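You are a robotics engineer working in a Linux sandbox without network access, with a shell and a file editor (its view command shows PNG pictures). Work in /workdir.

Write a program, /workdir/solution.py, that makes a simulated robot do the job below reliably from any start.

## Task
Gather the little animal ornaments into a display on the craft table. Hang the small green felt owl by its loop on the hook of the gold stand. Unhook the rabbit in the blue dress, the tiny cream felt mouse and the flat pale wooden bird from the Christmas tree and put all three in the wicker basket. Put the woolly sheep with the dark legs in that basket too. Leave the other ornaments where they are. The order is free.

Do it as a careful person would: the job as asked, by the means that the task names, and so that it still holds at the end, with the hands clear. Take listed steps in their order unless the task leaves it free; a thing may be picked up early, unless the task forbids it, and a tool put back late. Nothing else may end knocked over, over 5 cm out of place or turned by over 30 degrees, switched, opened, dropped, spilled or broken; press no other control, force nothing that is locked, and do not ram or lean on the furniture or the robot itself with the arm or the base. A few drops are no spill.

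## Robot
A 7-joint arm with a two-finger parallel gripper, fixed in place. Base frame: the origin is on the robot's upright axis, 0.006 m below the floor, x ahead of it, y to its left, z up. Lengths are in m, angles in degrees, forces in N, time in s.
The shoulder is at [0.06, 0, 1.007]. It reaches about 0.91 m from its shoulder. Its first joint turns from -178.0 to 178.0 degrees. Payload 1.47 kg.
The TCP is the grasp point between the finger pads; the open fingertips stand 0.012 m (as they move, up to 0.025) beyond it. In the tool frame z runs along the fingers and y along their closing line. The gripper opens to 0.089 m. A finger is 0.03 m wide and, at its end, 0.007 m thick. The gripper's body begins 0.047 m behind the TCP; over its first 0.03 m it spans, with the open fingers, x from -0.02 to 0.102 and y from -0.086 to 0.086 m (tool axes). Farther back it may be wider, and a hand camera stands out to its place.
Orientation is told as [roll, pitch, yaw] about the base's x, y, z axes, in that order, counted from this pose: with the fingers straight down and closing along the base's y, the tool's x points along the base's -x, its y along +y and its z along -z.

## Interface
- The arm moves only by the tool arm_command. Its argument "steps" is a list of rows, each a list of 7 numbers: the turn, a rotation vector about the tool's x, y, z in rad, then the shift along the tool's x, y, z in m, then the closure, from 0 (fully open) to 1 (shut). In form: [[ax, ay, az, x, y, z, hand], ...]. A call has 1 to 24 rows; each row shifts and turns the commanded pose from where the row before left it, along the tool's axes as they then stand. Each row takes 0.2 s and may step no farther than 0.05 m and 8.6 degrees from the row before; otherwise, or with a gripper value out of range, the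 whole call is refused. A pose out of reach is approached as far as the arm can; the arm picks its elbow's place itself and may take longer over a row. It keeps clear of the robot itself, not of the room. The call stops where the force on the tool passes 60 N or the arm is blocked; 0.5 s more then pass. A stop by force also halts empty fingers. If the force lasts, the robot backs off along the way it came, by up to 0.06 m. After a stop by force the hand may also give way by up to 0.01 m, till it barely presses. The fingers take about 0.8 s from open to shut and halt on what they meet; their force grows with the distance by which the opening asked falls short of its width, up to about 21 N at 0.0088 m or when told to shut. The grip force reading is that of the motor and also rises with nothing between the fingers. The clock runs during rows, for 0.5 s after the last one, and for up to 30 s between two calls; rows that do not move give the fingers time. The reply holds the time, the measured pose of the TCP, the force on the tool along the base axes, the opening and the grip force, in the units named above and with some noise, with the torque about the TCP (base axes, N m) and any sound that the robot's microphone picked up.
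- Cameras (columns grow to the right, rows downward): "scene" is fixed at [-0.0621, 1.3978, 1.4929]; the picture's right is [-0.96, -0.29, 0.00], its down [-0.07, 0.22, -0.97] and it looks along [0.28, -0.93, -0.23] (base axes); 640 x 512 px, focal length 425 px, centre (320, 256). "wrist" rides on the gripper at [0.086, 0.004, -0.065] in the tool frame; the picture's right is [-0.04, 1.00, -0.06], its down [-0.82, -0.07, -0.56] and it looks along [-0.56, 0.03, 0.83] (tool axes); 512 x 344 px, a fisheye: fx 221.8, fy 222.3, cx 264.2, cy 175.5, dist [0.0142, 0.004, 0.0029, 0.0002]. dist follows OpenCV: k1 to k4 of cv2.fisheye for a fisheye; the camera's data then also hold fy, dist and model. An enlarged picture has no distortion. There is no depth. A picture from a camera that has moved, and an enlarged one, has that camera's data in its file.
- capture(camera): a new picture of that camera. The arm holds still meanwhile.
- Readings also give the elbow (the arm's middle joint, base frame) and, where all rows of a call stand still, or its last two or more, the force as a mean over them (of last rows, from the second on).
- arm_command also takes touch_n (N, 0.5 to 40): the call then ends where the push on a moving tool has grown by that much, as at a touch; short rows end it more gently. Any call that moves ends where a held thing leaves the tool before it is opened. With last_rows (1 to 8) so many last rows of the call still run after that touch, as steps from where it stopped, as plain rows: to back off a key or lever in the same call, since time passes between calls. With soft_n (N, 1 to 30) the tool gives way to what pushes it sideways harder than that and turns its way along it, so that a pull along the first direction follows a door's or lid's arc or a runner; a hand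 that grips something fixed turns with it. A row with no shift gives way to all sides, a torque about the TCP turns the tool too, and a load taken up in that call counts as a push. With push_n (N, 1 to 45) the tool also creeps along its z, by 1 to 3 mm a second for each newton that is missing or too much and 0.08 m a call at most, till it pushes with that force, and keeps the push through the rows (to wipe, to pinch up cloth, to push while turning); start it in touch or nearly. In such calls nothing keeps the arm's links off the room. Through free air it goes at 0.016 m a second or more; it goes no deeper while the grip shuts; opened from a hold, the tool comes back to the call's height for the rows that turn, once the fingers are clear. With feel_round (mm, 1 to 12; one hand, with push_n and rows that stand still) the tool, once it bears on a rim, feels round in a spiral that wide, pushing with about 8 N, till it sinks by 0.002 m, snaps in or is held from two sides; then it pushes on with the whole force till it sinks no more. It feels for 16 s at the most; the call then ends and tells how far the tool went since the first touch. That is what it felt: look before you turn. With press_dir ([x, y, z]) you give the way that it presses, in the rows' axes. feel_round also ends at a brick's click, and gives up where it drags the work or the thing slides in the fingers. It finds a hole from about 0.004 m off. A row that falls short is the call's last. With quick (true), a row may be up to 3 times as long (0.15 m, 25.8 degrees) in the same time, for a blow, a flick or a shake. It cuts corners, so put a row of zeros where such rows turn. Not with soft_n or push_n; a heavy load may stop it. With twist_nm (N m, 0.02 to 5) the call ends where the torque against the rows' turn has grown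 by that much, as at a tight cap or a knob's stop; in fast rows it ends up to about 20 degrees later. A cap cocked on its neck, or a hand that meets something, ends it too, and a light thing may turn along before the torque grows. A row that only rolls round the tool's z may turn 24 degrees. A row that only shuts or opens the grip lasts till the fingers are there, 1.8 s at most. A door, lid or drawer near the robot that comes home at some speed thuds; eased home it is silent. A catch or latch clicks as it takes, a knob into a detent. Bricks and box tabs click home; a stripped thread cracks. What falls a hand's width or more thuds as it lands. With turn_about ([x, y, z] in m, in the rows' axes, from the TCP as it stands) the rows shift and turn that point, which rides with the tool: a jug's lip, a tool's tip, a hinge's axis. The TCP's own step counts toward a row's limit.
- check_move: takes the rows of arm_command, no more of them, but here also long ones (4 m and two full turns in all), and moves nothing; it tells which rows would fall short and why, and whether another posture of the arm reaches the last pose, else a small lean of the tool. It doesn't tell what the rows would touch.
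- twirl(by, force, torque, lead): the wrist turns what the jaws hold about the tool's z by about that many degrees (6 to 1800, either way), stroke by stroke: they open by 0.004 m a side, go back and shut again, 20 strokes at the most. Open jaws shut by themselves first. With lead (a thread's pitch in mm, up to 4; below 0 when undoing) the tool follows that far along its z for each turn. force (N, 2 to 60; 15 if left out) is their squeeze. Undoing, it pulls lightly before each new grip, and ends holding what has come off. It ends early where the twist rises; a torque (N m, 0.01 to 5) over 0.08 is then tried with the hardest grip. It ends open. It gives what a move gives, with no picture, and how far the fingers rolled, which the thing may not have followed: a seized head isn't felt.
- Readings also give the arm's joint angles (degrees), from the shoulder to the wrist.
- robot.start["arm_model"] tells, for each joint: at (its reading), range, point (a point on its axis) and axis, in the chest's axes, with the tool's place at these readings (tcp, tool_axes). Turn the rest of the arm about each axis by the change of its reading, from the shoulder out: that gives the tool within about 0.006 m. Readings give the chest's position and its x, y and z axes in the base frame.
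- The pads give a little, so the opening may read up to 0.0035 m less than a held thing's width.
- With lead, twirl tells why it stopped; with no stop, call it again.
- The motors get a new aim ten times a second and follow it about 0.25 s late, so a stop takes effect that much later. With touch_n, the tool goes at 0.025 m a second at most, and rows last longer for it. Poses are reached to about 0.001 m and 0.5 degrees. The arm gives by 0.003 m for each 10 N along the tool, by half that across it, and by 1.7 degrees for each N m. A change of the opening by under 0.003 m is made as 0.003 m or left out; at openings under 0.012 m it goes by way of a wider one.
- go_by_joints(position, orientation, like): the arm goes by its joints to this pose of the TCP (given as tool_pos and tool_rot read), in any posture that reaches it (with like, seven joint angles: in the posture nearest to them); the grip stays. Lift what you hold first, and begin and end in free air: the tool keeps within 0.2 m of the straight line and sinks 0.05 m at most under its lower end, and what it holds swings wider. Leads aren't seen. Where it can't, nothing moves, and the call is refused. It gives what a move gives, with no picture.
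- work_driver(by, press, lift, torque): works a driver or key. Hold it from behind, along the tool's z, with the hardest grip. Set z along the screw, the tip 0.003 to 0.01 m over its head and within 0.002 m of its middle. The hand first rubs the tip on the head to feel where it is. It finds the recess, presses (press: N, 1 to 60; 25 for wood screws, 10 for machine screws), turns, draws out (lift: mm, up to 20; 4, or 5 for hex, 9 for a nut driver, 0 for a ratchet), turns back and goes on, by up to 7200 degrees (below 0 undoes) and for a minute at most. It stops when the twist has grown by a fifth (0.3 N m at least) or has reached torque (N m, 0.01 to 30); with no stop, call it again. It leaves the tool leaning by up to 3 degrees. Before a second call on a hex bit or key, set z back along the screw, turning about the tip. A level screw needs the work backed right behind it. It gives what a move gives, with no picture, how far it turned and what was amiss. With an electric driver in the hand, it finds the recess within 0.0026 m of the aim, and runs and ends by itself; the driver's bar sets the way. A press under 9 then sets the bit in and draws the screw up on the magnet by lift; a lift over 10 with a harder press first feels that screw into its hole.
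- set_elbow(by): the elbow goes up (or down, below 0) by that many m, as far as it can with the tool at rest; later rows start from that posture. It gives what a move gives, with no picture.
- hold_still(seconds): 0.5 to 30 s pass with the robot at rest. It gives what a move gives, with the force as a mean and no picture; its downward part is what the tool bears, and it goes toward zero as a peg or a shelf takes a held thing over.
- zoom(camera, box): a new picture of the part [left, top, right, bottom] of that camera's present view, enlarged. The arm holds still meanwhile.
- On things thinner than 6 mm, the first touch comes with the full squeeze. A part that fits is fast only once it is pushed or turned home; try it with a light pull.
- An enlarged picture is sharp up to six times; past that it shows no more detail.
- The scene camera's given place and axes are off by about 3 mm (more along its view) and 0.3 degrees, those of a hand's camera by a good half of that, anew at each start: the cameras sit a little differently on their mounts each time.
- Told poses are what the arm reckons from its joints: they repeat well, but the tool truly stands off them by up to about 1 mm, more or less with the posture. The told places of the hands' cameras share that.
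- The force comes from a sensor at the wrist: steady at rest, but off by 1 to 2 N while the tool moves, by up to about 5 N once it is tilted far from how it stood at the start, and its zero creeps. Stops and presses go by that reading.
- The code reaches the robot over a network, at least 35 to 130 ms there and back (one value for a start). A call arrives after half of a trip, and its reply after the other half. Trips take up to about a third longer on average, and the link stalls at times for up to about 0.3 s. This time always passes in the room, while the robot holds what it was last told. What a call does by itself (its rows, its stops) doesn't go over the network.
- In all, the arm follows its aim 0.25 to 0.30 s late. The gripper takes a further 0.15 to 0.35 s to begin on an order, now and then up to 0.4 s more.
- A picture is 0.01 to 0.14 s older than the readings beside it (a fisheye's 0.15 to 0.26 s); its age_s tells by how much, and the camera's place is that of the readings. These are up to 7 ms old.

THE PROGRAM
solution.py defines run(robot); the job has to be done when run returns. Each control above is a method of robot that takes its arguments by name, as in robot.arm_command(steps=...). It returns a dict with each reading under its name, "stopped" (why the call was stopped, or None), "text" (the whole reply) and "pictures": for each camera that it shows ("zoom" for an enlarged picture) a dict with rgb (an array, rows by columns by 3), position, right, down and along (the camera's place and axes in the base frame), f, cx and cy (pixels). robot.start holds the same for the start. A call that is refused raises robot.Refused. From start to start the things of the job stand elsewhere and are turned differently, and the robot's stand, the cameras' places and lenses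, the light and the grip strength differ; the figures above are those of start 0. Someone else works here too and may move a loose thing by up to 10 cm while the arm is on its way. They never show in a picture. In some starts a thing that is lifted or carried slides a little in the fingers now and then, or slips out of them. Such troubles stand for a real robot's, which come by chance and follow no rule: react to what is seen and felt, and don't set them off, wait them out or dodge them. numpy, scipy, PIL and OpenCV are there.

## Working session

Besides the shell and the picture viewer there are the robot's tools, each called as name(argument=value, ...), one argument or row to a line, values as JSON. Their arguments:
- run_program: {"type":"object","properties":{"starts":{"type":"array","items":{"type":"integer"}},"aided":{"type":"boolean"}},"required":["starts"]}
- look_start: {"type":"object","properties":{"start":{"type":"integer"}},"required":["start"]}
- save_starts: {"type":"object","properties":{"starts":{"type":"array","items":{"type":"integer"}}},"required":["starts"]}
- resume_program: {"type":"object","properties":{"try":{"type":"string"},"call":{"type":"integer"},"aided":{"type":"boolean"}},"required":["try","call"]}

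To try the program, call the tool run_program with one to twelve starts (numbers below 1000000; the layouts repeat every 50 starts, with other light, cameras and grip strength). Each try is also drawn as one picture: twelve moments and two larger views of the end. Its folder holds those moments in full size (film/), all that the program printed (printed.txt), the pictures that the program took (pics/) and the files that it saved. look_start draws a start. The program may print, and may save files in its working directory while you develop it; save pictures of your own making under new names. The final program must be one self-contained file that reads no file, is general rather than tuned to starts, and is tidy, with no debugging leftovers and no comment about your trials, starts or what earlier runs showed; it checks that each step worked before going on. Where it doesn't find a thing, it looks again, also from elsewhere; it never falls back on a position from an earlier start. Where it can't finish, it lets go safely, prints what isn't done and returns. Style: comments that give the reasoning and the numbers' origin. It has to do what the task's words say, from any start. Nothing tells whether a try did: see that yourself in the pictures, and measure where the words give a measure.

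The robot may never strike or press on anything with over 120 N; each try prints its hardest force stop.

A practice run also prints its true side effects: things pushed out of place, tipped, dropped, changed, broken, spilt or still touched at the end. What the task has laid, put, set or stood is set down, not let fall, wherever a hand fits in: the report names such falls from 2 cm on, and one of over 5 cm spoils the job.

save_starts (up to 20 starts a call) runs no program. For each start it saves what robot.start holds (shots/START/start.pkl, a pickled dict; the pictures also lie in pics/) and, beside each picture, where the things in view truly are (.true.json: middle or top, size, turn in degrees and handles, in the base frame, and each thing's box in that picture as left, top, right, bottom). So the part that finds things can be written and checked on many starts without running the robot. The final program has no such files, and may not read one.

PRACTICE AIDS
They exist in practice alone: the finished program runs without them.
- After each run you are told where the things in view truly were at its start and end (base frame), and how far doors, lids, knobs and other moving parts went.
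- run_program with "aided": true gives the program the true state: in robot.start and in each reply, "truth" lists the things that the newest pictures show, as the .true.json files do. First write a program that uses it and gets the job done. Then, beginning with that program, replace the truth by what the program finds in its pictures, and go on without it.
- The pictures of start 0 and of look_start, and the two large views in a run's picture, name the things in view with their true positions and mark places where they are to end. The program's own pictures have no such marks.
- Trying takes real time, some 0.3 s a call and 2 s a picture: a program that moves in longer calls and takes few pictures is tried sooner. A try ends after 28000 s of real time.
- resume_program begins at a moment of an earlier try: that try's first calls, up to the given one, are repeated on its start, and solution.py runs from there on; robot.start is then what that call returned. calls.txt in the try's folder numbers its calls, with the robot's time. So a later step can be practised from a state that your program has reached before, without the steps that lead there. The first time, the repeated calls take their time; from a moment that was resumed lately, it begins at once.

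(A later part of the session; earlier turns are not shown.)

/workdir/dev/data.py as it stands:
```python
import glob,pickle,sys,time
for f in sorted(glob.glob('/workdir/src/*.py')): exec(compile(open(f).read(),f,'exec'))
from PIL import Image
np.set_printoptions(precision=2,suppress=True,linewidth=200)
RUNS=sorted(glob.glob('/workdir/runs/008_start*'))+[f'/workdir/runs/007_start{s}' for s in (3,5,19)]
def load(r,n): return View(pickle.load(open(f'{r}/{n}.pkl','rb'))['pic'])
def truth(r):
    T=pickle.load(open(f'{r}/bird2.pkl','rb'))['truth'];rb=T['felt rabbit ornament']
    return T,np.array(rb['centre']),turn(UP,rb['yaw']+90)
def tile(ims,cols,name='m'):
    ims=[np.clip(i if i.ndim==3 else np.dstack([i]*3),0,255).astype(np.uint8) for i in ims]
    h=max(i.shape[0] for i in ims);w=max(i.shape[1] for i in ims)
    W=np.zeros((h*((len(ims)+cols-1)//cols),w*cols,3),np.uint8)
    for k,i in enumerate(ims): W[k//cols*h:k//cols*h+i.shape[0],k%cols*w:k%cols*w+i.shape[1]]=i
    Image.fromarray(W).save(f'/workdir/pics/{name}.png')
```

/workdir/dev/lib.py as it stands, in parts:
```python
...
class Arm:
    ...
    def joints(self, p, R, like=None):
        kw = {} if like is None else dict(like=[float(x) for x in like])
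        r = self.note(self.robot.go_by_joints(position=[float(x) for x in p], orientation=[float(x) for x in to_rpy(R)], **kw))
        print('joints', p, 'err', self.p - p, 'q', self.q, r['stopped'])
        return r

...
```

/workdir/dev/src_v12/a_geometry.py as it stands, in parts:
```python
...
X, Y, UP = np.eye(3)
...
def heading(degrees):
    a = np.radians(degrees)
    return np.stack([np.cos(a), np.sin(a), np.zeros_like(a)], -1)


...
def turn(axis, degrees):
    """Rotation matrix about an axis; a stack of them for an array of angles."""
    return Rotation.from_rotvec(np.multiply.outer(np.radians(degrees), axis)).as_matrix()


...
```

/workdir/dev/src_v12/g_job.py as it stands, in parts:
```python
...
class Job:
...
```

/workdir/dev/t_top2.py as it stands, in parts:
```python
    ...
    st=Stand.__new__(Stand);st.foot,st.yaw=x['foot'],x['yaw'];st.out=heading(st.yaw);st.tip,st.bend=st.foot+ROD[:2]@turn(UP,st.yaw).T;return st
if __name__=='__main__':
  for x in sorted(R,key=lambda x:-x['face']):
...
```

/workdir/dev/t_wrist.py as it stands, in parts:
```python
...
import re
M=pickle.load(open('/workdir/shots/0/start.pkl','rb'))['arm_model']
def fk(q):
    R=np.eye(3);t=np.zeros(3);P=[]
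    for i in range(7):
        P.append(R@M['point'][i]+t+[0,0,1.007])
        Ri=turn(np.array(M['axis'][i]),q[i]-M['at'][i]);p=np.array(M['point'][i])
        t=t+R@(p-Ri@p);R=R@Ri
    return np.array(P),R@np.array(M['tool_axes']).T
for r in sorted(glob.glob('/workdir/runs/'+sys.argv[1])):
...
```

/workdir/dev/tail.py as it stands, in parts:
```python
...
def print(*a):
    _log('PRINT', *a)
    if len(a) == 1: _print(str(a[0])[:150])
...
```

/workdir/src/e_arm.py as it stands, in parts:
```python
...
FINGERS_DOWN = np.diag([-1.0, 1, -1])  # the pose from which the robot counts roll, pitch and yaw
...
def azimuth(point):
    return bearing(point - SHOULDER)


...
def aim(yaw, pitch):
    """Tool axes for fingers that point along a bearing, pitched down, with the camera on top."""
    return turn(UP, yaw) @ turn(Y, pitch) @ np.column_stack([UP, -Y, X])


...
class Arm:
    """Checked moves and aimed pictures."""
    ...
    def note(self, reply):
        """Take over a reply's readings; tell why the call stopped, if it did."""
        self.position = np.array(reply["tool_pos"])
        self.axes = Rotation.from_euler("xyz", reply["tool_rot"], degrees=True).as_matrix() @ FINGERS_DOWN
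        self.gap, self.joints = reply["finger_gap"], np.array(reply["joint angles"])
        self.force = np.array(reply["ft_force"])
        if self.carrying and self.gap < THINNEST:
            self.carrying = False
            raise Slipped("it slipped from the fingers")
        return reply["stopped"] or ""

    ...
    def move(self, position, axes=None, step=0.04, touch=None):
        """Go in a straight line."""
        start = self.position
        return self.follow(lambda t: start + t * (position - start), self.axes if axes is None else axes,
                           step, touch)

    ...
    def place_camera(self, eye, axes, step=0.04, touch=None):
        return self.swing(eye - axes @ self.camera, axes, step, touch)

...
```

```bash
cd /workdir/dev; cat > sim.py <<'E'
from data import *
import json,re
M=pickle.load(open('/workdir/shots/0/start.pkl','rb'))['arm_model']
CH=np.array([0,0,1.007]);AX=np.array(M['axis']);AX/=np.linalg.norm(AX,axis=1)[:,None];PT=np.array(M['point']);AT=np.array(M['at']);RG=np.array(M['range'])
TA=np.array(M['tool_axes']).T;TC=np.array(M['tcp'])
def fk(q):
    R=np.eye(3);t=np.zeros(3);P=np.zeros((7,3));A=np.zeros((7,3));d=np.radians(q-AT)
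    for i in range(7):
        P[i]=R@PT[i]+t;A[i]=R@AX[i];Ri=cv2.Rodrigues(AX[i]*d[i])[0]
        t=t+R@(PT[i]-Ri@PT[i]);R=R@Ri
    p=R@TC+t
    return p+CH,R@TA,np.vstack([np.cross(A,p-P).T,A.T])
def ik(q,p,R):
    q=q.copy()
    for _ in range(12):
        a,b,J=fk(q);e=np.r_[p-a,cv2.Rodrigues(R@b.T)[0][:,0]]
        if np.abs(e).max()<3e-4: break
        dq=np.degrees(J.T@np.linalg.solve(J@J.T+1e-5*np.eye(6),e));dq*=min(1,15/np.abs(dq).max())
        q=np.clip(q+dq,RG[:,0],RG[:,1])
    return q
class Fake:
    class Refused(Exception): pass
    def __init__(s,q): s.q=np.array(q,float);s.trace=[]
    def reply(s):
        p,R,_=fk(s.q);s.trace.append(s.q.round().astype(int))
        return {'tool_pos':p,'tool_rot':Rotation.from_matrix(R@FINGERS_DOWN).as_euler('xyz',degrees=True),'finger_gap':.02,'joint angles':s.q,'ft_force':[0,0,0],'stopped':None}
    def arm_command(s,steps,**k):
        p,R,_=fk(s.q)
        for r in steps:
            p=p+R@r[3:6];R=R@cv2.Rodrigues(np.array(r[:3],float))[0];s.q=ik(s.q,p,R)
        return s.reply()
    def hold_still(s,**k): return s.reply()
def job_at(q):
    a=Arm.__new__(Arm);a.robot=Fake(q);a.closure=0;a.carrying=False;a.way_out=[];a.hard_stops=0;a.camera=np.array([.086,.004,-.065]);a.note(a.robot.reply())
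    j=Job.__new__(Job);j.arm=a;j.at_tree=True;return j
if __name__=='__main__':
    for q in ([-34,-28,-11,114,-105,-21,100],[14,-48,-53,126,-118,-14,82]):
        j=job_at(q);a=j.arm;out=azimuth(a.position);a.move(a.position-.03*heading(out),aim(out,-20));print(a.joints.round())
    j=job_at([-34,-28,-11,114,-105,-21,100]);a=j.arm;a.move(a.position,a.axes@turn(heading(-190),31));print(a.joints.round(),'real -108 -57 35 111 -106 -27 145')
    j=job_at([-14,-56,-4,120,-17,26,12]);a=j.arm;k=np.array([.568,-.226,1.377]);out=azimuth(k)
    for aside,up in ((0.04, 0.0), (-0.03, 0.06), (-0.1, 0.0)):
        a.place_camera(k-.18*heading(out)+aside*heading(out+90)+up*UP,aim(out-120*aside,0),step=.008);print(a.position,a.joints.round())
E
time python3 sim.py
```

```text
[  21.  -55.  -33.  133. -147.   29.  114.]
[  29.  -79.  -44.  151. -152.   44.   96.]
[-68. -42.  26. 125. -78.   7.  95.] real -108 -57 35 111 -106 -27 145
[ 0.48 -0.14  1.29] [-48. -46.  20. 150. -17. -18.  30.]
[ 0.45 -0.2   1.35] [-12. -43. -18. 140. -30.  -9.  18.]
[ 0.43 -0.25  1.29] [ 13. -55. -47. 145. -40.  -9.   3.]
real	0m0.526s
user	0m0.614s
sys	0m0.067s
```

```bash
cd /workdir/dev; cat > t_ik.py <<'E'
from sim import *
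import sim
def moves(pat,names):
    out=[]
    for f in sorted(glob.glob(f'/workdir/runs/{pat}/log.txt')):
        prev=None
        for l in open(f):
            m=re.match(r'(\d+) (\w+):\d+ t\d+ \[(.*?)\] \[(.*?)\] (.*)',l)
            if not m: continue
            q=np.array(m[4].split(),float)
            if prev is not None and m[2] in names and np.abs(q-prev).max()>8: out.append((f[14:26],int(m[1]),m[2],prev,q))
            prev=q
    return out
if __name__=='__main__':
  for r,n,name,a,b in moves('094_start4[67]5',('look_at_hanging','unhook','face_tree','survey_tree','pass_gate')):
    j=job_at(a);p,R,_=fk(b)
    try: (j.arm.move if name=='unhook' else j.arm.swing)(p,R,step=.008 if name=='look_at_hanging' else .04)
    except Trouble: pass
    print(n,name[:8],*a.astype(int),'>',*b.astype(int),' err',*(j.arm.joints-b)[[0,2,4,5]].round().astype(int))
E
python3 t_ik.py
```

```text
50 pass_gat 43 -4 12 78 1 105 -1 > 33 -46 -1 110 -2 35 2  err 0 0 1 0
51 face_tre 33 -46 -1 110 -2 35 2 > -10 -56 -5 119 -23 28 16  err 0 0 1 0
53 face_tre -10 -56 -5 119 -23 28 16 > 1 -56 -4 119 -18 27 13  err 0 0 0 0
57 survey_t -3 -56 -5 119 -20 27 14 > -9 -56 1 114 -20 36 18  err 0 0 0 0
59 survey_t -9 -56 1 114 -20 36 18 > 3 -64 -12 126 -19 27 6  err 0 0 -1 0
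61 survey_t 3 -64 -12 126 -19 27 6 > 19 -58 -22 104 -14 45 -8  err 0 0 0 0
63 survey_t 19 -58 -22 104 -14 45 -8 > 27 -69 -30 111 -13 41 -18  err 0 0 0 0
65 face_tre 27 -69 -30 111 -13 41 -18 > -9 -56 -5 119 -21 28 15  err -1 0 1 0
66 look_at_ -9 -56 -5 119 -21 28 15 > -33 -35 9 124 -27 0 32  err 0 0 0 0
68 look_at_ -33 -35 9 124 -27 0 32 > 1 -33 -19 113 -18 9 8  err 1 0 -1 0
70 look_at_ 1 -33 -19 113 -18 9 8 > 22 -46 -39 122 -17 6 -10  err 0 0 0 0
72 unhook 22 -46 -39 122 -17 6 -10 > 28 -37 -36 108 -13 12 -8  err 0 0 -1 0
74 unhook 28 -37 -36 108 -13 12 -8 > 47 -23 -55 95 -5 9 -14  err 0 0 -1 0
93 face_tre 29 -36 -37 105 -15 14 -6 > -10 -56 -5 120 -24 28 17  err 0 0 0 0
94 pass_gat -10 -56 -5 120 -24 28 17 > 34 -45 -1 109 -4 36 3  err 0 0 0 0
114 pass_gat 39 -4 16 78 1 106 -1 > 29 -46 1 110 3 35 -2  err 1 0 -1 0
115 face_tre 29 -46 1 110 3 35 -2 > -14 -56 -4 120 -17 26 12  err -1 0 1 0
116 look_at_ -14 -56 -4 120 -17 26 12 > -12 -50 -11 137 -80 9 72  err -21 17 60 -14
117 look_at_ -12 -50 -11 137 -80 9 72 > -11 -43 -10 136 -113 12 106  err -2 1 -1 -1
119 look_at_ -11 -43 -10 136 -113 12 106 > -18 -36 -20 122 -109 -15 98  err 0 0 1 0
121 look_at_ -18 -36 -20 122 -109 -15 98 > 14 -48 -53 126 -118 -14 82  err 0 0 -2 0
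123 unhook 14 -48 -53 126 -118 -14 82 > -31 -32 -8 119 -106 -16 102  err -5 3 7 -2
125 unhook -31 -32 -8 119 -106 -15 102 > 1 -19 -29 105 -114 -5 105  err 1 -1 1 0
128 unhook 1 -19 -29 105 -114 -5 105 > -12 -17 -20 104 -106 -9 100  err 2 -2 2 1
145 face_tre -108 -57 35 111 -106 -27 145 > -92 -34 5 81 -111 -66 138  err 1 0 0 0
146 pass_gat -92 -34 5 81 -111 -66 138 > -72 -27 25 60 -97 -84 146  err 0 0 0 0
50 pass_gat 70 -4 -1 78 0 105 0 > 54 -46 -4 110 -13 37 9  err 4 -2 -5 1
51 face_tre 54 -46 -4 110 -13 37 9 > 11 -57 -8 118 -36 31 25  err 0 0 1 0
57 survey_t 17 -56 -7 118 -33 30 23 > 9 -56 -2 113 -34 40 27  err 0 0 0 0
59 survey_t 9 -56 -2 113 -34 40 27 > 19 -66 -14 125 -34 31 16  err 0 0 -1 0
61 survey_t 19 -66 -14 125 -34 31 16 > 35 -61 -22 103 -27 48 0  err 0 0 0 0
63 survey_t 35 -61 -22 103 -27 48 0 > 42 -73 -29 110 -26 44 -10  err 0 0 -1 0
65 face_tre 42 -73 -29 110 -26 44 -10 > 10 -56 -8 118 -36 31 25  err -1 0 1 0
66 look_at_ 10 -56 -8 118 -36 31 25 > -4 -50 -1 128 -42 16 40  err 0 0 -1 0
68 look_at_ -4 -50 -1 128 -42 16 40 > 17 -49 -18 116 -34 22 19  err 0 0 -1 0
70 look_at_ 17 -49 -18 116 -34 22 19 > 30 -62 -32 125 -35 20 5  err -1 0 1 0
72 unhook 30 -62 -32 125 -35 20 5 > 28 -49 -24 114 -32 23 12  err 0 0 -1 0
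74 unhook 28 -50 -24 114 -32 22 12 > 35 -35 -32 106 -29 15 10  err 1 0 -1 0
93 face_tre 29 -48 -24 111 -32 24 12 > 9 -56 -8 118 -38 32 26  err -1 0 1 0
94 pass_gat 9 -56 -8 118 -38 32 26 > 54 -46 -4 110 -13 36 9  err 1 0 -1 0
114 pass_gat 61 -3 8 78 0 105 0 > 54 -46 -4 110 -13 37 9  err -4 2 5 0
115 face_tre 54 -46 -4 110 -13 37 9 > 9 -57 -8 118 -38 32 26  err -1 0 1 0
116 look_at_ 9 -57 -8 118 -38 32 26 > -14 -65 -1 152 -49 6 48  err 0 0 -1 0
119 look_at_ -17 -65 1 154 -50 3 50 > 6 -65 -20 144 -48 11 29  err 0 0 0 0
121 look_at_ 6 -65 -20 144 -48 11 29 > 19 -79 -39 150 -52 12 12  err 0 0 1 0
123 unhook 19 -79 -39 150 -52 12 12 > -10 -58 -4 140 -48 11 44  err 1 0 -1 0
125 unhook -10 -58 -4 140 -48 11 44 > -22 -39 -1 131 -50 -2 49  err 0 0 -1 0
144 face_tre -6 -57 -10 138 -48 12 39 > 6 -57 -8 118 -39 33 27  err 0 0 0 0
145 pass_gat 6 -57 -8 118 -39 33 27 > 54 -46 -4 109 -13 37 9  err 0 0 0 0
167 pass_gat 60 -4 8 78 0 105 -1 > 55 -46 -5 109 -14 37 10  err -6 2 7 -1
168 face_tre 55 -46 -5 109 -14 37 10 > 6 -57 -9 118 -40 32 27  err 0 0 0 0
169 look_at_ 6 -57 -9 118 -40 32 27 > 0 -31 -6 96 -41 30 33  err 1 0 -1 0
171 look_at_ 0 -31 -6 96 -41 30 33 > 18 -28 -23 81 -24 35 9  err 1 0 -1 0
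173 look_at_ 18 -28 -23 81 -24 35 9 > 30 -42 -34 95 -21 30 -4  err -1 0 2 0
175 unhook 30 -42 -34 95 -21 30 -4 > 69 -45 -48 68 -8 45 -27  err 0 0 0 0
177 unhook 70 -44 -48 67 -8 45 -27 > 85 -38 -61 60 -8 40 -28  err 0 0 0 0
197 face_tre 84 -40 -60 49 -6 53 -31 > -12 -56 -6 118 -29 29 20  err -2 1 3 -1
198 pass_gat -12 -56 -6 118 -29 29 20 > 45 -45 0 110 -1 36 1  err 0 0 -1 0
```

```bash
cd /workdir/dev; cat > t_ik2.py <<'E'
from sim import *
def manifold(q,n=140,every=7):
    q0=np.array(q,float);p,R,J=fk(q0)
    for sgn in (1,-1):
        q=q0.copy();v=sgn*np.linalg.svd(J)[2][-1];print('--')
        for i in range(n):
            w=np.linalg.svd(fk(q)[2])[2][-1];v=w*np.sign(w@v);q=ik(q+4*v,p,R)
            if i%every==every-1: print(q.round().astype(int),round(np.linalg.svd(fk(q)[2])[1][-1],3))
            if (np.abs(q[:,None]-RG).min()<1): break
manifold([-34,-28,-11,114,-105,-21,100],100)
E
python3 t_ik2.py; grep -h -B1 -A1 'go_by' ../runs/08[7-9]*/calls.txt ../runs/09[0-3]*/calls.txt | tail -12 | cut -c1-200
```

```text
--
[ -23  -28  -16  110 -123  -17  116] 0.065
[ -18  -28  -17  106 -143  -16  135] 0.091
[ -14  -28  -16  104 -162  -15  155] 0.108
--
[-53 -28   1 116 -93 -29  94] 0.061
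[-75 -29  14 116 -87 -39  94] 0.089
[-96 -33  26 115 -81 -49  96] 0.116
[-117  -40   35  114  -74  -62  101] 0.138
[-136  -50   38  112  -65  -76  108] 0.151
[-153  -60   37  110  -54  -89  118] 0.158
77 130.1 s arm_command
--
109 191.3 s arm_command
110 192.2 s go_by_joints
111 192.3 s capture
--
113 193.8 s arm_command
114 194.6 s go_by_joints
115 197.1 s arm_command
--
152 271.9 s arm_command
153 273.0 s go_by_joints
```

```bash
cd /workdir; ls; ls src dev | head -100; wc -l src/*; cat build.sh; ls runs | tail -20
```

```text
build.sh
dev
dump.py
pics
runs
shots
solution.py
src
start0
dev:
creep.py
data.py
ed.py
ex1.py
ex2.py
ex3.py
ex4.py
fl.py
fl2.py
forces.py
kin.py
lg.sh
lib.py
loops.pk
mont.py
pk.py
pp.py
rect.py
scatter.py
sim.py
src_v1
src_v10
src_v11
src_v12
src_v2
src_v3
src_v4
src_v5
src_v6
src_v7
src_v8
src_v9
stay.py
strokes.py
t_468.py
t_468b.py
t_area.py
t_area2.py
t_bk.py
t_bk2.py
t_bk3.py
t_close.py
t_close2.py
t_end.py
t_false.py
t_floor.py
t_floor2.py
t_fr.py
t_frame.py
t_hang.py
t_hang2.py
t_hang3.py
t_hang4.py
t_hook.py
t_hook2.py
t_hue.py
t_ik.py
t_ik2.py
t_j.py
t_loop.py
t_lost.py
t_lost2.py
t_miss.py
t_moved.py
t_new.py
t_off.py
t_off2.py
t_off3.py
t_off4.py
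t_over.py
t_paper.py
t_ref.py
t_sieve.py
t_sieve2.py
t_sil.py
t_sil0.py
t_sil2.py
t_sil3.py
t_slide.py
t_st.py
t_stats.py
t_tab0.py
t_tab1.py
t_tab2.py
t_tab3.py
t_tab4.py
t_thread.py
t_top0.py
t_top1.py
t_top2.py
t_top3.py
t_tree.py
t_unhook.py
t_wrist.py
tail.py
tr.py
tri1.py
tri2.py
  166 src/a_geometry.py
  166 src/b_tree.py
  230 src/c_table.py
   86 src/d_owl.py
  220 src/e_arm.py
  151 src/f_room.py
  161 src/f_whook.py
  496 src/g_job.py
 1676 total
cd /workdir; cat src/*.py > solution.py; [ "$1" = final ] || cat dev/tail.py $2 >> solution.py; python3 -c "import solution"; wc -l solution.py
096_start509
097_start470
097_start506
097_start509
097_start510
097_start511
097_start512
097_start513
097_start514
098_start470
098_start505
098_start506
098_start507
098_start509
098_start510
098_start511
098_start516
099_start465
100_start465
101_start465
```

```bash
cd /workdir; cat src/e_arm.py
```

```text
# ----------------------------------------------------------------------------
# The arm
# ----------------------------------------------------------------------------

SHOULDER = np.array([0.06, 0, 1.007])
FINGERS_DOWN = np.diag([-1.0, 1, -1])  # the pose from which the robot counts roll, pitch and yaw
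HAND = 0.247  # from the wrist to the TCP, along the tool
REACH = 0.63  # from shoulder to wrist; by the arm's model it is fully stretched at 0.649
ROLL = 150  # degrees to either side; the last joint ends at 175, and a drifting elbow uses up some
WIDEST = 0.089
THINNEST = 2 * MM  # the bird's plate reads over twice that, empty fingers 0
TOUCH = 3.0  # N; the force reading is off by up to 2 N while the tool moves


class Trouble(Exception):
    """A step did not work; the text tells what was seen or felt."""


class Slipped(Trouble):
    """The thing that was carried is no longer between the pads."""


class FellShort(Trouble):
    """The arm did not get to a pose."""


def polar(degrees, radius, height):
    return level(SHOULDER) + radius * heading(degrees) + height * UP


def azimuth(point):
    return bearing(point - SHOULDER)


def radial(point):
    return np.linalg.norm(level(point - SHOULDER), axis=-1)


def aim(yaw, pitch):
    """Tool axes for fingers that point along a bearing, pitched down, with the camera on top."""
    return turn(UP, yaw) @ turn(Y, pitch) @ np.column_stack([UP, -Y, X])


def roll(position, axes):
    """How far the wrist is rolled from the middle of its range, where the fingers close across the arm's plane."""
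    across = heading(azimuth(position) - 90) @ axes
    return np.degrees(np.arctan2(across[..., 0], across[..., 1]))


def fingertips(gap):
    """How far the fingertips stand beyond the TCP: they swing on 55 mm links."""
    return np.sqrt(0.055**2 - (gap / 2 - 0.009)**2) - 0.030


def stretch(position, axes):
    """How far the wrist gets from the shoulder: it sits 0.076 m off the tool's axis."""
    behind = position - HAND * axes[..., 2] - SHOULDER
    along = (behind * axes[..., 2]).sum(-1)
    return np.hypot(along, np.linalg.norm(np.cross(behind, axes[..., 2]), axis=-1) - 0.076)


def within_reach(position, axes, pivot=None):
    """The axes, with the fingers raised (outward, or about a pivot) as far as it takes to get there."""
    pivot = heading(azimuth(position) - 90) if pivot is None else pivot
    leaned = turn(pivot, np.arange(0, 50, 2)) @ axes
    return leaned[np.argmin(np.maximum(stretch(position, leaned), REACH))]


class Arm:
    """Checked moves and aimed pictures."""

    def __init__(self, robot):
        self.robot, self.closure = robot, 0.0
        self.carrying, self.hard_stops = False, 0
        self.way_out = []  # poses that lead back to free air, the nearest last
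        self.lenses = {camera: self.picture(camera=camera) for camera in ("wrist", "scene")}
        self.note(robot.start)
        wrist = View(self.lenses["wrist"])
        self.camera = self.axes.T @ (wrist.eye - self.position)
        self.camera_axes = self.axes.T @ wrist.axes

    def call(self, control, **arguments):
        try:
            return getattr(self.robot, control)(**arguments)
        except self.robot.Refused as refusal:
            raise Trouble(f"{control} was refused: {refusal}") from None

    def note(self, reply):
        """Take over a reply's readings; tell why the call stopped, if it did."""
        self.position = np.array(reply["tool_pos"])
        self.axes = Rotation.from_euler("xyz", reply["tool_rot"], degrees=True).as_matrix() @ FINGERS_DOWN
        self.gap, self.joints = reply["finger_gap"], np.array(reply["joint angles"])
        self.force = np.array(reply["ft_force"])
        if self.carrying and self.gap < THINNEST:
            self.carrying = False
            raise Slipped("it slipped from the fingers")
        return reply["stopped"] or ""

    def follow(self, path, axes, step, touch):
        """Go along path(0..1) while turning to the axes. False if a touch ended the move."""
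        spin = Rotation.from_matrix(self.axes.T @ axes).as_rotvec()
        longest = max(distance(path(t), path(t + 0.05)) for t in np.arange(0, 0.99, 0.05)) / 0.05
        count = int(np.ceil(max(longest / step, angle_between(self.axes, axes) / 8, 1)))
        rows = []
        for i in range(count):
            now = self.axes @ Rotation.from_rotvec(spin * i / count).as_matrix()
            shift = now.T @ (path((i + 1) / count) - path(i / count))
            rows.append([*(spin / count).tolist(), *shift.tolist(), self.closure])
        options = {"touch_n": touch} if touch else {}
        for first in range(0, count, 24):
            stopped = self.note(self.call("arm_command", steps=rows[first:first + 24], **options))
            if "as much as was asked" in stopped:
                return False
            if "left the tool" in stopped:
                # Once the fingers have followed up, their gap tells whether it is gone or has only slid.
                self.wait(1)
                done = min(np.linspace(0, 1, 101), key=lambda t: distance(path(t), self.position))
                miss = self.position - path(done)
                return self.follow(lambda t: path(done + t * (1 - done)) + (1 - t) * miss, axes, step, touch)
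            if stopped:
                self.hard_stops += 1
                raise Trouble(stopped)
        # A pose out of reach does not count as a stop. A twig's pull alone holds the arm back by less.
        if distance(self.position, path(1)) > 0.015 or angle_between(self.axes, axes) > 5:
            raise FellShort("the arm fell short of a pose")
        return True

    def move(self, position, axes=None, step=0.04, touch=None):
        """Go in a straight line."""
        start = self.position
        return self.follow(lambda t: start + t * (position - start), self.axes if axes is None else axes,
                           step, touch)

    def feel(self, position, axes=None):
        """Go slowly in a straight line; False if the tool touched something on the way."""
        return self.move(position, axes, step=5 * MM, touch=TOUCH)

    def stroke(self, shift):
        """Go slowly sideways, with the fingertips kept lightly on what they touch."""
        row = [0, 0, 0, *(self.axes.T @ shift / 24).tolist(), self.closure]
        self.note(self.call("arm_command", steps=[row] * 24, push_n=TOUCH))

    def swing(self, position, axes, step=0.04, touch=None):
        """Go on an arc about the shoulder, which keeps the wrist away from the robot's body."""
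        start, end = (np.array([azimuth(p), radial(p), p[2]]) for p in (self.position, position))
        rolled = roll(position, axes) - roll(self.position, self.axes)
        if abs(rolled) > 100:
            # Go in halves: the shortest turn might lead through the end of the wrist's range.
            half = (end - start) / 2
            halfway = polar(*(start + half)), turn(UP, half[0]) @ self.axes @ turn(UP, rolled / 2)
            return self.swing(*halfway, step, touch) and self.swing(position, axes, step, touch)
        return self.follow(lambda t: polar(*(start + t * (end - start))), within_reach(position, axes), step, touch)

    def mark_way_out(self):
        self.way_out.append((self.position, self.axes))

    def back_out(self, keep=0):
        """Go back through the marked poses, all but the first few."""
        while len(self.way_out) > keep:
            self.move(*self.way_out.pop(), step=0.012)

    def grip(self, gap):
        self.carrying = False
        self.closure = float(np.clip(1 - gap / WIDEST, 0, 1))
        self.note(self.call("arm_command", steps=[[0] * 6 + [self.closure]] * 3))

    def take(self):
        """Shut the fingers fully: plush keeps giving, and would work loose from any fixed opening."""
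        self.grip(0)
        self.wait(0.5)
        if self.gap < THINNEST:
            raise Trouble("the fingers shut on nothing")
        self.carrying = True

    def let_go(self, gap):
        """Open in stages, so that the squeezed felt does not spring away."""
        for stage in np.linspace(self.gap, gap, 4)[1:]:
            self.grip(stage)

    def wait(self, seconds):
        self.note(self.call("hold_still", seconds=seconds))

    def raise_elbow(self):
        self.note(self.call("set_elbow", by=0.1))

    def unflip(self):
        """Bend the level wrist back if it has passed through straight; a long move would wind it up from there.

        It only bends back in the arm's plane, to which raised fingers and a raised elbow bring it.
        """
        if self.joints[5] < 0:
            out = azimuth(self.position)
            self.move(self.position - 0.03 * heading(out), aim(out, -20))
            self.raise_elbow()
            self.move(self.position, aim(out, 15))

    def untwist(self, position, axes):
        """Take a pose with the rolling joints near their middles; long moves let them wind up."""
        angles = Rotation.from_matrix(axes @ FINGERS_DOWN).as_euler("xyz", degrees=True)
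        self.note(self.call("go_by_joints", position=position.tolist(), orientation=angles.tolist(),
                            like=[azimuth(position), -5, 0, 85, 0, 100, 0]))

    def place_camera(self, eye, axes, step=0.04, touch=None):
        return self.swing(eye - axes @ self.camera, axes, step, touch)

    def picture(self, box=None, camera="wrist"):
        if box is None:
            return self.call("capture", camera=camera)["pictures"][camera]
        return self.call("zoom", camera=camera, box=[int(edge) for edge in box])["pictures"]["zoom"]

    def close_up(self, point, radius, camera="wrist"):
        """An enlarged picture of what lies within a radius of a point."""
        lens = View(self.lenses[camera])
        if camera == "wrist":
            lens.eye, lens.axes = self.position + self.axes @ self.camera, self.axes @ self.camera_axes
        half = min(lens.pixels(radius, point), 110)  # wider boxes come out with too little detail
        middle = np.clip(lens.project(point), half, lens.size - half)
        return self.picture([*(middle - half), *(middle + half)], camera)
```

```bash
cd /workdir; sed -n 1,420p src/g_job.py
```

```text
# ----------------------------------------------------------------------------
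# The job
# ----------------------------------------------------------------------------

# The least scores at which a thing counts as found in a close look.
LYING_LIKENESS = {"sheep": 0.47, "owl": 0.53, "mouse": 0.52, "bird": 0.55, "rabbit": 0.68, "basket": 0.35,
                  "foot": 0.57}
HANGING_LIKENESS = {"mouse": 0.45, "bird": 0.74, "rabbit": 0.5}


class Job:
    def __init__(self, robot):
        self.arm = Arm(robot)
        self.at_tree = False
        self.table = None  # its height
        self.table_end = 15.0  # the bearing of its right end; until it is seen, where to look for it
        self.table_views, self.tree_views = [], []
        self.table_surveys = self.tree_surveys = 0
        self.basket = self.foot = None
        self.tree = None  # the middle of what was pictured of it
        self.lying = {"sheep", "owl"}  # the animals that are neither on the tree nor in their places
        self.blocked = dict.fromkeys(ANIMALS, 0)  # how often a finger has met something where each lies
        self.taken = np.zeros((0, 3))  # the parts of the basket's floor that animals cover

    # Getting about

    def unwind(self):
        """Leave the start pose, rolling the wrist toward the middle of its range."""
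        arm = self.arm
        way = -np.sign(arm.joints[6])
        arm.move(arm.position + 0.3 * (self.hub() - arm.position), arm.axes @ turn(UP, 20 * way))
        arm.move(self.hub(), arm.axes @ turn(UP, 90 * way))

    def hub(self):
        """Free air over the table's near edge, higher than the stand."""
        return polar(self.table_end + 25, 0.42, 1.22)

    def pass_gate(self):
        """Beside the tree there is room to turn the hand between level and down."""
        self.arm.swing(polar(self.table_end, 0.36, 1.5), aim(self.table_end, 10))

    def face_tree(self, degrees):
        """With the arm folded, the fingers stay a hand's length short of the twigs."""
        self.at_tree = True
        self.arm.unflip()
        self.arm.swing(polar(degrees, 0.31, 1.51), aim(degrees, 0))

    def to_table(self):
        arm = self.arm
        arm.back_out()
        if self.at_tree:
            self.face_tree(azimuth(arm.position))
            self.pass_gate()
            self.at_tree = False
        pose = self.hub(), aim(azimuth(self.hub()), 90)
        with suppress(FellShort):  # with a joint at its end, the rest of the way goes by the joints
            arm.swing(*pose)
        arm.untwist(*pose)

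    def to_tree(self, degrees):
        if not self.at_tree:
            self.to_table()
            self.pass_gate()
        self.face_tree(degrees)

    # Finding things on the table

    def get_bearings(self):
        """Find the gold stand, which marks the table's end toward the tree."""
        self.unwind()
        for aside in (0, 30, -30):
            self.to_table()
            self.arm.swing(self.hub(), aim(azimuth(self.hub()) + aside, 60))
            # A table's usual height is near enough for a bearing.
            foot = lying_candidates([TableView(self.arm.picture())], "foot", 0.75)[0]
            if foot.likeness > LYING_LIKENESS["foot"]:
                self.table_end = azimuth(foot.middle) - 8
                return
        raise Trouble("the table with the stand was not seen")

    def survey_table(self):
        """Picture the table from four places, other ones each time."""
        arm = self.arm
        self.to_table()
        start = self.table_end + (0, 20, 8)[self.table_surveys % 3]
        self.table_surveys += 1
        views = []
        for degrees, radius, height in ((40, 0.47, 1.25), (30, 0.35, 1.15), (15, 0.47, 1.25), (5, 0.35, 1.15)):
            arm.swing(polar(start + degrees, radius, height), aim(start + degrees, 60))
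            views.append(TableView(arm.picture()))
        self.table_views, self.table = views, self.table or table_height(views)
        self.basket, self.foot = (lying_candidates(views, kind, self.table)[0] for kind in ("basket", "foot"))

    def find(self, name, look):
        """The result of a close look; if there is none, that of another after a new survey."""
        for again in (not self.table_views, True):
            if again:
                self.survey_table()
            found = look()
            if found is not None:
                return found
        raise Trouble(f"the {name} was not seen on the table")

    def look_at_animal(self, kind):
        """An animal on the table and its loop, each of its likeliest places seen from two sides."""
        for guess in lying_candidates(self.table_views, kind, self.table)[:3]:
            gap, away = beside_basket(guess.middle, self.basket)
            if gap < -0.03:
                continue
            over, pictures = guess.middle + 0.11 * ramp(gap, 0.07, 0) * away, []  # to see past the rim
            # The hand stays nearer to the robot than the stand is, unless it passes well beside it.
            out = azimuth(over)
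            limit = 0.72 if out > azimuth(self.foot.middle) + 18 else radial(self.foot.middle) - 0.15
            over = polar(out, min(radial(over), limit), self.table + 0.24)
            for aside in (0.07, -0.04):
                self.arm.place_camera(over + aside * heading(out + 90), aim(out, 72))
                pictures.append(self.arm.close_up(guess.middle, 0.12))
            found = self.recognise(kind, pictures, guess.middle)
            if found:
                return found
        return None

    def recognise(self, kind, pictures, near):
        """The animal and its loop, if close pictures show something more like it than like any other."""
        views = [TableView(picture) for picture in pictures]
        for _, middle, _, _ in lying_candidates(views, kind, self.table, near):
            if not all(view.frames(middle, 0.035) for view in views):
                continue  # the picture's edge may cut an animal's size off a larger thing
            fits = {other: fit_lying(views, other, middle) for other in self.lying | {kind}}
            margins = {other: fit[0].likeness - LYING_LIKENESS[other] for other, fit in fits.items()}
            # Glints on the stand's foot look a little like a pale animal.
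            least = 0.08 if distance(middle, self.foot.middle) < 0.055 else 0
            if margins[kind] >= max(least, *margins.values()) and beside_basket(middle, self.basket)[0] > -0.03:
                # A body looks much the same from either end; its loop tells which is the head.
                ways = [(fit, lying_loop([LoopView(picture) for picture in pictures], fit)) for fit in fits[kind]]
                return max(ways, key=lambda way: way[0].likeness + way[1].seen.mean())
        return None

    def look_at_basket(self):
        """Measure the basket anew, and tell which parts of its floor are taken."""
        place = self.basket.middle
        for _ in range(3):
            # From straight above, the outline is the rim. The hand leans aside, out of the way.
            self.arm.place_camera(polar(azimuth(place), radial(place) + 0.03, self.table + 0.34),
                                  aim(azimuth(place), 75) @ turn(X, 30))
            view = TableView(self.arm.picture())
            basket = lying_candidates([view], "basket", self.table, place)[0]
            if basket.likeness < 0.25:
                break
            if distance(level(basket.middle), level(place)) < 0.03 and basket.likeness > LYING_LIKENESS["basket"]:
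                # Its two ends look alike; keep calling the same one its front.
                self.basket = basket._replace(yaw=self.basket.yaw + wrap(basket.yaw - self.basket.yaw, 180))
                return taken_floor(view, self.basket, self.table)
            place = basket.middle
        return None

    def basket_stayed(self):
        """A last glance from low over the basket. One end may be out of view, which costs up to 25 mm."""
        now = lying_candidates([TableView(self.arm.picture())], "basket", self.table, self.basket.middle)[0]
        return distance(level(now.middle), level(self.basket.middle)) < 0.03

    def look_at_stand(self):
        foot = level(self.foot.middle) + self.table * UP
        views, out, top = [], azimuth(foot), foot + ROD[1, 2] * UP
        for aside, up in ((-0.04, 0.17), (0.05, 0.22), (0.14, 0.17)):
            self.arm.place_camera(top - 0.2 * heading(out) + aside * heading(out + 90) + up * UP,
                                  aim(out - 100 * aside, 40))
            views.append(TableView(self.arm.close_up(top, 0.13)))
        stand = Stand(views, foot)
        return stand if stand.score > 0.7 else None

    # Taking and laying down

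    def set_fingertips(self, thing, sides, behind, height):
        """Put the shut fingertips down a little behind an animal's middle, on what is about so high there.

        Of the given sides, counted from its head, they face the one with the barest wood. Give that direction.
        """
        arm, place = self.arm, level(thing.middle) + self.table * UP
        options = []
        for yaw in np.add(thing.yaw, sides):
            start, end = place - behind * heading(yaw), place + 0.065 * heading(yaw)
            grip = table_grip(start, {yaw: 0, yaw + 180: 0, yaw + 90: 10, yaw - 90: 10}, 0, self.basket, self.foot)
            merit = bareness(self.table_views, start) + bareness(self.table_views, end) + 30 * min(grip.room, 0)
            options.append((merit, yaw, grip))
        _, yaw, grip = max(options)
        if grip.room < -2 * CLEARANCE:
            raise Trouble("there is no room for the hand beside it")
        touching = grip.position + height * UP
        arm.grip(0)
        arm.swing(touching + 0.12 * grip.way_up, grip.axes)
        arm.mark_way_out()
        arm.feel(touching - 0.015 * grip.way_up, grip.axes)
        if arm.position[2] > touching[2] + 0.015:
            raise Trouble("the hand met something on its way down")
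        return heading(yaw)

    def roll_over(self, owl):
        """Roll the owl off its side, onto its back or belly, under the fingertips."""
        self.arm.stroke(0.035 * self.set_fingertips(owl, [-90, 90], 6 * MM, 2 * PATTERNS["owl"].height))
        self.arm.move(self.arm.position + 0.02 * UP, step=3 * MM)
        self.arm.back_out()

    def shove(self, thing, kind):
        """Push an animal about 4 cm over the table, from any side but that of its loop."""
        arm, behind = self.arm, PATTERNS[kind].length / 2 + 0.02
        way = self.set_fingertips(thing, np.arange(-120, 121, 30), behind, 0)
        arm.move(arm.position + 2 * MM * UP)
        arm.mark_way_out()
        arm.feel(arm.position + (behind + 0.01) * way)
        arm.back_out()

    def ready_to_take(self, kind, opening):
        """Find an animal, and shift it until it lies fit to be taken. Give it, its loop and the grip."""
        for _ in range(7):
            self.arm.closure = 0.0
            thing, loop = self.find(kind, lambda: self.look_at_animal(kind))
            along = heading(thing.yaw)
            place = thing.middle + along * (along @ (thing.origin - thing.middle) - ANIMALS[kind].grip * MM)
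            place[2] -= PATTERNS[kind].height
            # Card boxes look like bare wood. Where a finger has met one, the hand is turned to get past it.
            yaw = thing.yaw + (0, 55, -55, 0)[self.blocked[kind]]
            # The owl's loop should be on the camera's side, which is up when it is hung.
            yaws = {yaw: 0, yaw + 180: 25 if kind == "owl" else 0}
            grip = table_grip(place, yaws, opening, self.basket, self.foot)
            if grip.room < 0 or self.blocked[kind] == 3:
                self.blocked[kind] = 0
                self.shove(thing, kind)
            elif kind == "owl" and abs(loop.axes[2, 0]) > 0.5:
                # Only a loop that stands on edge ends up open to the hook, which comes from the side.
                self.roll_over(thing)
            else:
                return thing, loop, grip
        raise Trouble("it could not be brought to lie fit to be taken")

    def pick_up(self, kind):
        """Lift an animal off the table; give its loop in the tool's frame."""
        arm, opening = self.arm, ANIMALS[kind].span * MM + 0.028
        thing, loop, (down, axes, _, back) = self.ready_to_take(kind, opening)
        arm.closure = 1 - opening / WIDEST
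        arm.swing(down + 0.12 * back, axes)
        if beside_basket(thing.middle, self.basket)[0] > 0.05:
            last_look = fit_lying([TableView(arm.close_up(thing.middle, 0.1))], kind, thing.middle)[0]
            if distance(last_look.middle, thing.middle) > 0.01 or last_look.likeness < 0.6 * thing.likeness:
                raise Trouble("it no longer lies where it was seen")
        arm.mark_way_out()
        clear = arm.feel(down + 0.05 * back, axes)
        arm.mark_way_out()
        if not clear or arm.feel(down - 0.015 * back) or arm.position[2] > down[2] + 0.012:
            self.blocked[kind] += 1
            raise Trouble("the fingers did not meet the table where it was seen")
        self.blocked[kind] = 0
        self.table = arm.position[2] - hand_depth(axes, opening)
        # The fingertips come forward as they shut.
        arm.move(level(arm.position) + (self.table + hand_depth(axes, 0.025) + 1.5 * MM) * UP)
        loop = loop.relative(arm.position, arm.axes)
        arm.take()
        arm.back_out()
        return loop

    def lay_in_basket(self, kind, way_round):
        """Lower the hand onto a free part of the basket's floor, and open it there."""
        arm, animal = self.arm, ANIMALS[kind]
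        balls = MM * (np.array(animal.balls) + [animal.grip, 0]) * [way_round, 1]
        opening = max(animal.width * MM, arm.gap) + 0.011
        for choice in range(3):
            place, axes = free_spots(self.basket, self.table, self.taken, balls, opening)[choice]
            arm.swing(place + 0.15 * UP, axes)
            arm.mark_way_out()
            # Someone may have moved the basket meanwhile; the later choices follow a fresh measurement.
            if (choice > 0 or self.basket_stayed()) and arm.feel(place + BASKET_RIM * UP, axes):
                arm.mark_way_out()
                arm.feel(place - 6 * MM * UP)
            # It may come to rest on the other animals; a touch any higher is the wall or the rim.
            if arm.position[2] < place[2] + 0.04:
                break
            arm.back_out()
            self.find("basket", self.look_at_basket)
        else:
            raise Trouble("the hand could not get down into the basket")
        arm.move(arm.position + 3 * MM * UP)  # fingers that bear on the floor would drag the basket along
        arm.let_go(opening)
        if kind == "bird":
            # Left on edge it would stand 6 cm tall, in the way of what comes next. A finger lays it over.
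            inward = arm.axes[:, 1] * np.copysign(1, level(self.basket.middle - place) @ arm.axes[:, 1])
            arm.move(arm.position + 0.032 * UP, step=0.012)
            arm.feel(arm.position + 0.03 * inward + 0.008 * UP)
        arm.back_out()
        arm.grip(0)
        if arm.gap > THINNEST:
            raise Trouble("it clings to the fingers")
        arm.closure = 0.0

    def check_basket(self, kind, felt):
        """Make sure that an animal has arrived; `felt` tells whether the pads held it all the way down."""
        now = self.find("basket", self.look_at_basket)
        new = [point for point in now if not (np.linalg.norm(self.taken - point, axis=1) < 8 * MM).any()]
        share = len(new) * 5**2 / ANIMALS[kind].area  # the points lie 5 mm apart
        if not felt and share < 0.6:
            raise Trouble("it was not seen in the basket")
        if share < 0.25:
            # It may be hidden among the others. If the hand has dragged it out again, it lies on the table.
            self.survey_table()
            if self.look_at_animal(kind):
                raise Trouble("it lies beside the basket")
            print(f"The {kind}: it was let go in the basket, but cannot be told from the others there.")
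        self.taken = now

    def set_down(self):
        """Open the hand on a bare part of the table, for whatever may still be in it."""
        arm = self.arm
        arm.swing(self.hub(), aim(azimuth(self.hub()), 60))
        place = bare_spot(TableView(arm.picture()), self.table, self.foot)
        grip = table_grip(place, {azimuth(place) + 90: 0, azimuth(place) - 90: 0}, 0.06, self.basket, self.foot)
        arm.swing(place + 0.17 * UP, grip.axes)
        arm.mark_way_out()
        arm.feel(place)
        arm.let_go(0.06)
        self.to_table()

    # The tree

    def survey_tree(self):
        """Picture the tree's near side from four places, other ones each time."""
        arm, degrees = self.arm, self.table_end - 55
        for _ in range(3):
            self.to_tree(degrees)
            seen = foliage_bearing(View(arm.picture()))
            degrees = degrees - 20 if seen is None else seen
        up = (0, -0.04, 0.03)[self.tree_surveys % 3]
        self.tree_surveys += 1
        views = []
        # The hand turns as it moves, so that all four pictures frame the same part of the tree.
        for aside, height, pitch in ((0.0, 1.52, 3), (-0.06, 1.48, 0), (-0.12, 1.53, 5), (-0.17, 1.49, 0)):
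            arm.swing(polar(degrees, 0.29, height + up) + aside * heading(degrees + 90),
                      aim(degrees - 150 * aside - 8, pitch))
            views.append(TreeView(arm.picture([140, 0, 390, 250])))
        self.tree_views, self.tree = views, polar(degrees - 5, 0.56, 1.52)

    def look_at_hanging(self, guess):
        """An ornament on the tree, seen closely from three sides."""
        arm, out, views = self.arm, azimuth(guess.knot), []
        half = -0.45 * outline_samples(guess.kind)[0][:, 1].min()  # about half its length
        self.to_tree(out)
        for aside, up in ((0.04, 0.0), (-0.03, 0.06), (-0.1, 0.0)):
            eye = guess.knot - 0.18 * heading(out) + aside * heading(out + 90) + up * UP
            arm.mark_way_out()
            # A wrong guess may lie deep in the tree, with twigs in the way.
            if not arm.place_camera(eye, aim(out - 120 * aside, 0), step=8 * MM, touch=TOUCH):
                arm.back_out()
                return None
            views.append(TreeView(arm.close_up(guess.knot + (0.005 - half) * UP, 0.045 + half)))
        arm.way_out.clear()
        thing = Hanging(views, guess.kind, guess.knot, 8 * MM)
        return thing if thing.body > HANGING_LIKENESS[thing.kind] and thing.loop > 0.25 else None

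    def find_hanging(self, kind):
        """Look closely at an ornament's likeliest places on the tree; if that fails, again after a new survey."""
        for again in (not self.tree_views, True):
            if again:
                self.survey_tree()
            for guess in hanging_candidates(self.tree_views, kind, self.tree):
                thing = guess.body > 0.8 * HANGING_LIKENESS[kind] and self.look_at_hanging(guess)
                if thing:
                    return thing
        return None

    def unhook(self, thing):
        """Take an ornament by its body and draw its loop off over the twig's end."""
        arm, animal, out = self.arm, ANIMALS[thing.kind], azimuth(thing.knot)
        inward = out + wrap(thing.loop_yaw - out, 180)
        # Along the twig the way is clear of other twigs; the wrist follows that as far as it can.
        yaw = np.clip(inward, out - 40, out + 40)
        if thing.kind == "bird":
            yaw += 0.4 * wrap(thing.plate_yaw + 90 - yaw, 180)  # it turns on its twig for the rest
        place = thing.knot - animal.grip * MM * UP - 8 * MM * heading(yaw)
        # Lifted so far, the loop has the twig at its widest part.
        lift = 13 * MM * UP
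        axes = within_reach(place + lift, aim(yaw, 0), pivot=heading(yaw - 90))
        # At least a centimetre to spare on each side, and no more, for the sake of the twigs around.
        opening = 0.045 if thing.kind == "mouse" else 0.055
        arm.closure = 1 - opening / WIDEST
        arm.move(place - 0.09 * heading(yaw), axes)
        arm.mark_way_out()
        arm.wait(0.5)
        at_rest = arm.force
        if not arm.feel(place) and distance(arm.position, place) > 5 * MM:
            raise Trouble("the hand met a twig")
        try:
            arm.take()
            arm.move(place + lift, step=4 * MM)
            if not self.draw(place + lift, -heading(inward), at_rest):
                arm.feel(place + lift)
                raise Trouble("its loop did not come off the twig")
        except Trouble:
            arm.let_go(opening)
            raise
        arm.way_out.clear()

    def draw(self, start, along, at_rest):
        """Follow a twig outward in short steps, steering away from any rub. False if the way stays barred."""
        arm, goal = self.arm, start
        for _ in range(35):
            push = arm.force - at_rest
            aside = push - (push @ along) * along
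            if np.linalg.norm(aside) > 1.2:  # N, four times the noise at rest
                goal, along = goal + 2.5 * MM * unit(aside), unit(along + 0.08 * unit(aside))
            if np.linalg.norm(push) < TOUCH:
                goal = goal + 6 * MM * along
            arm.move(goal, step=4 * MM)
            # The twigs end within 6 cm of the loops.
            if distance(goal, start) > 0.085 and distance(arm.force, at_rest) < 2:
                return True
        return False

    # The whole

    def put_in_basket(self, kind):
```

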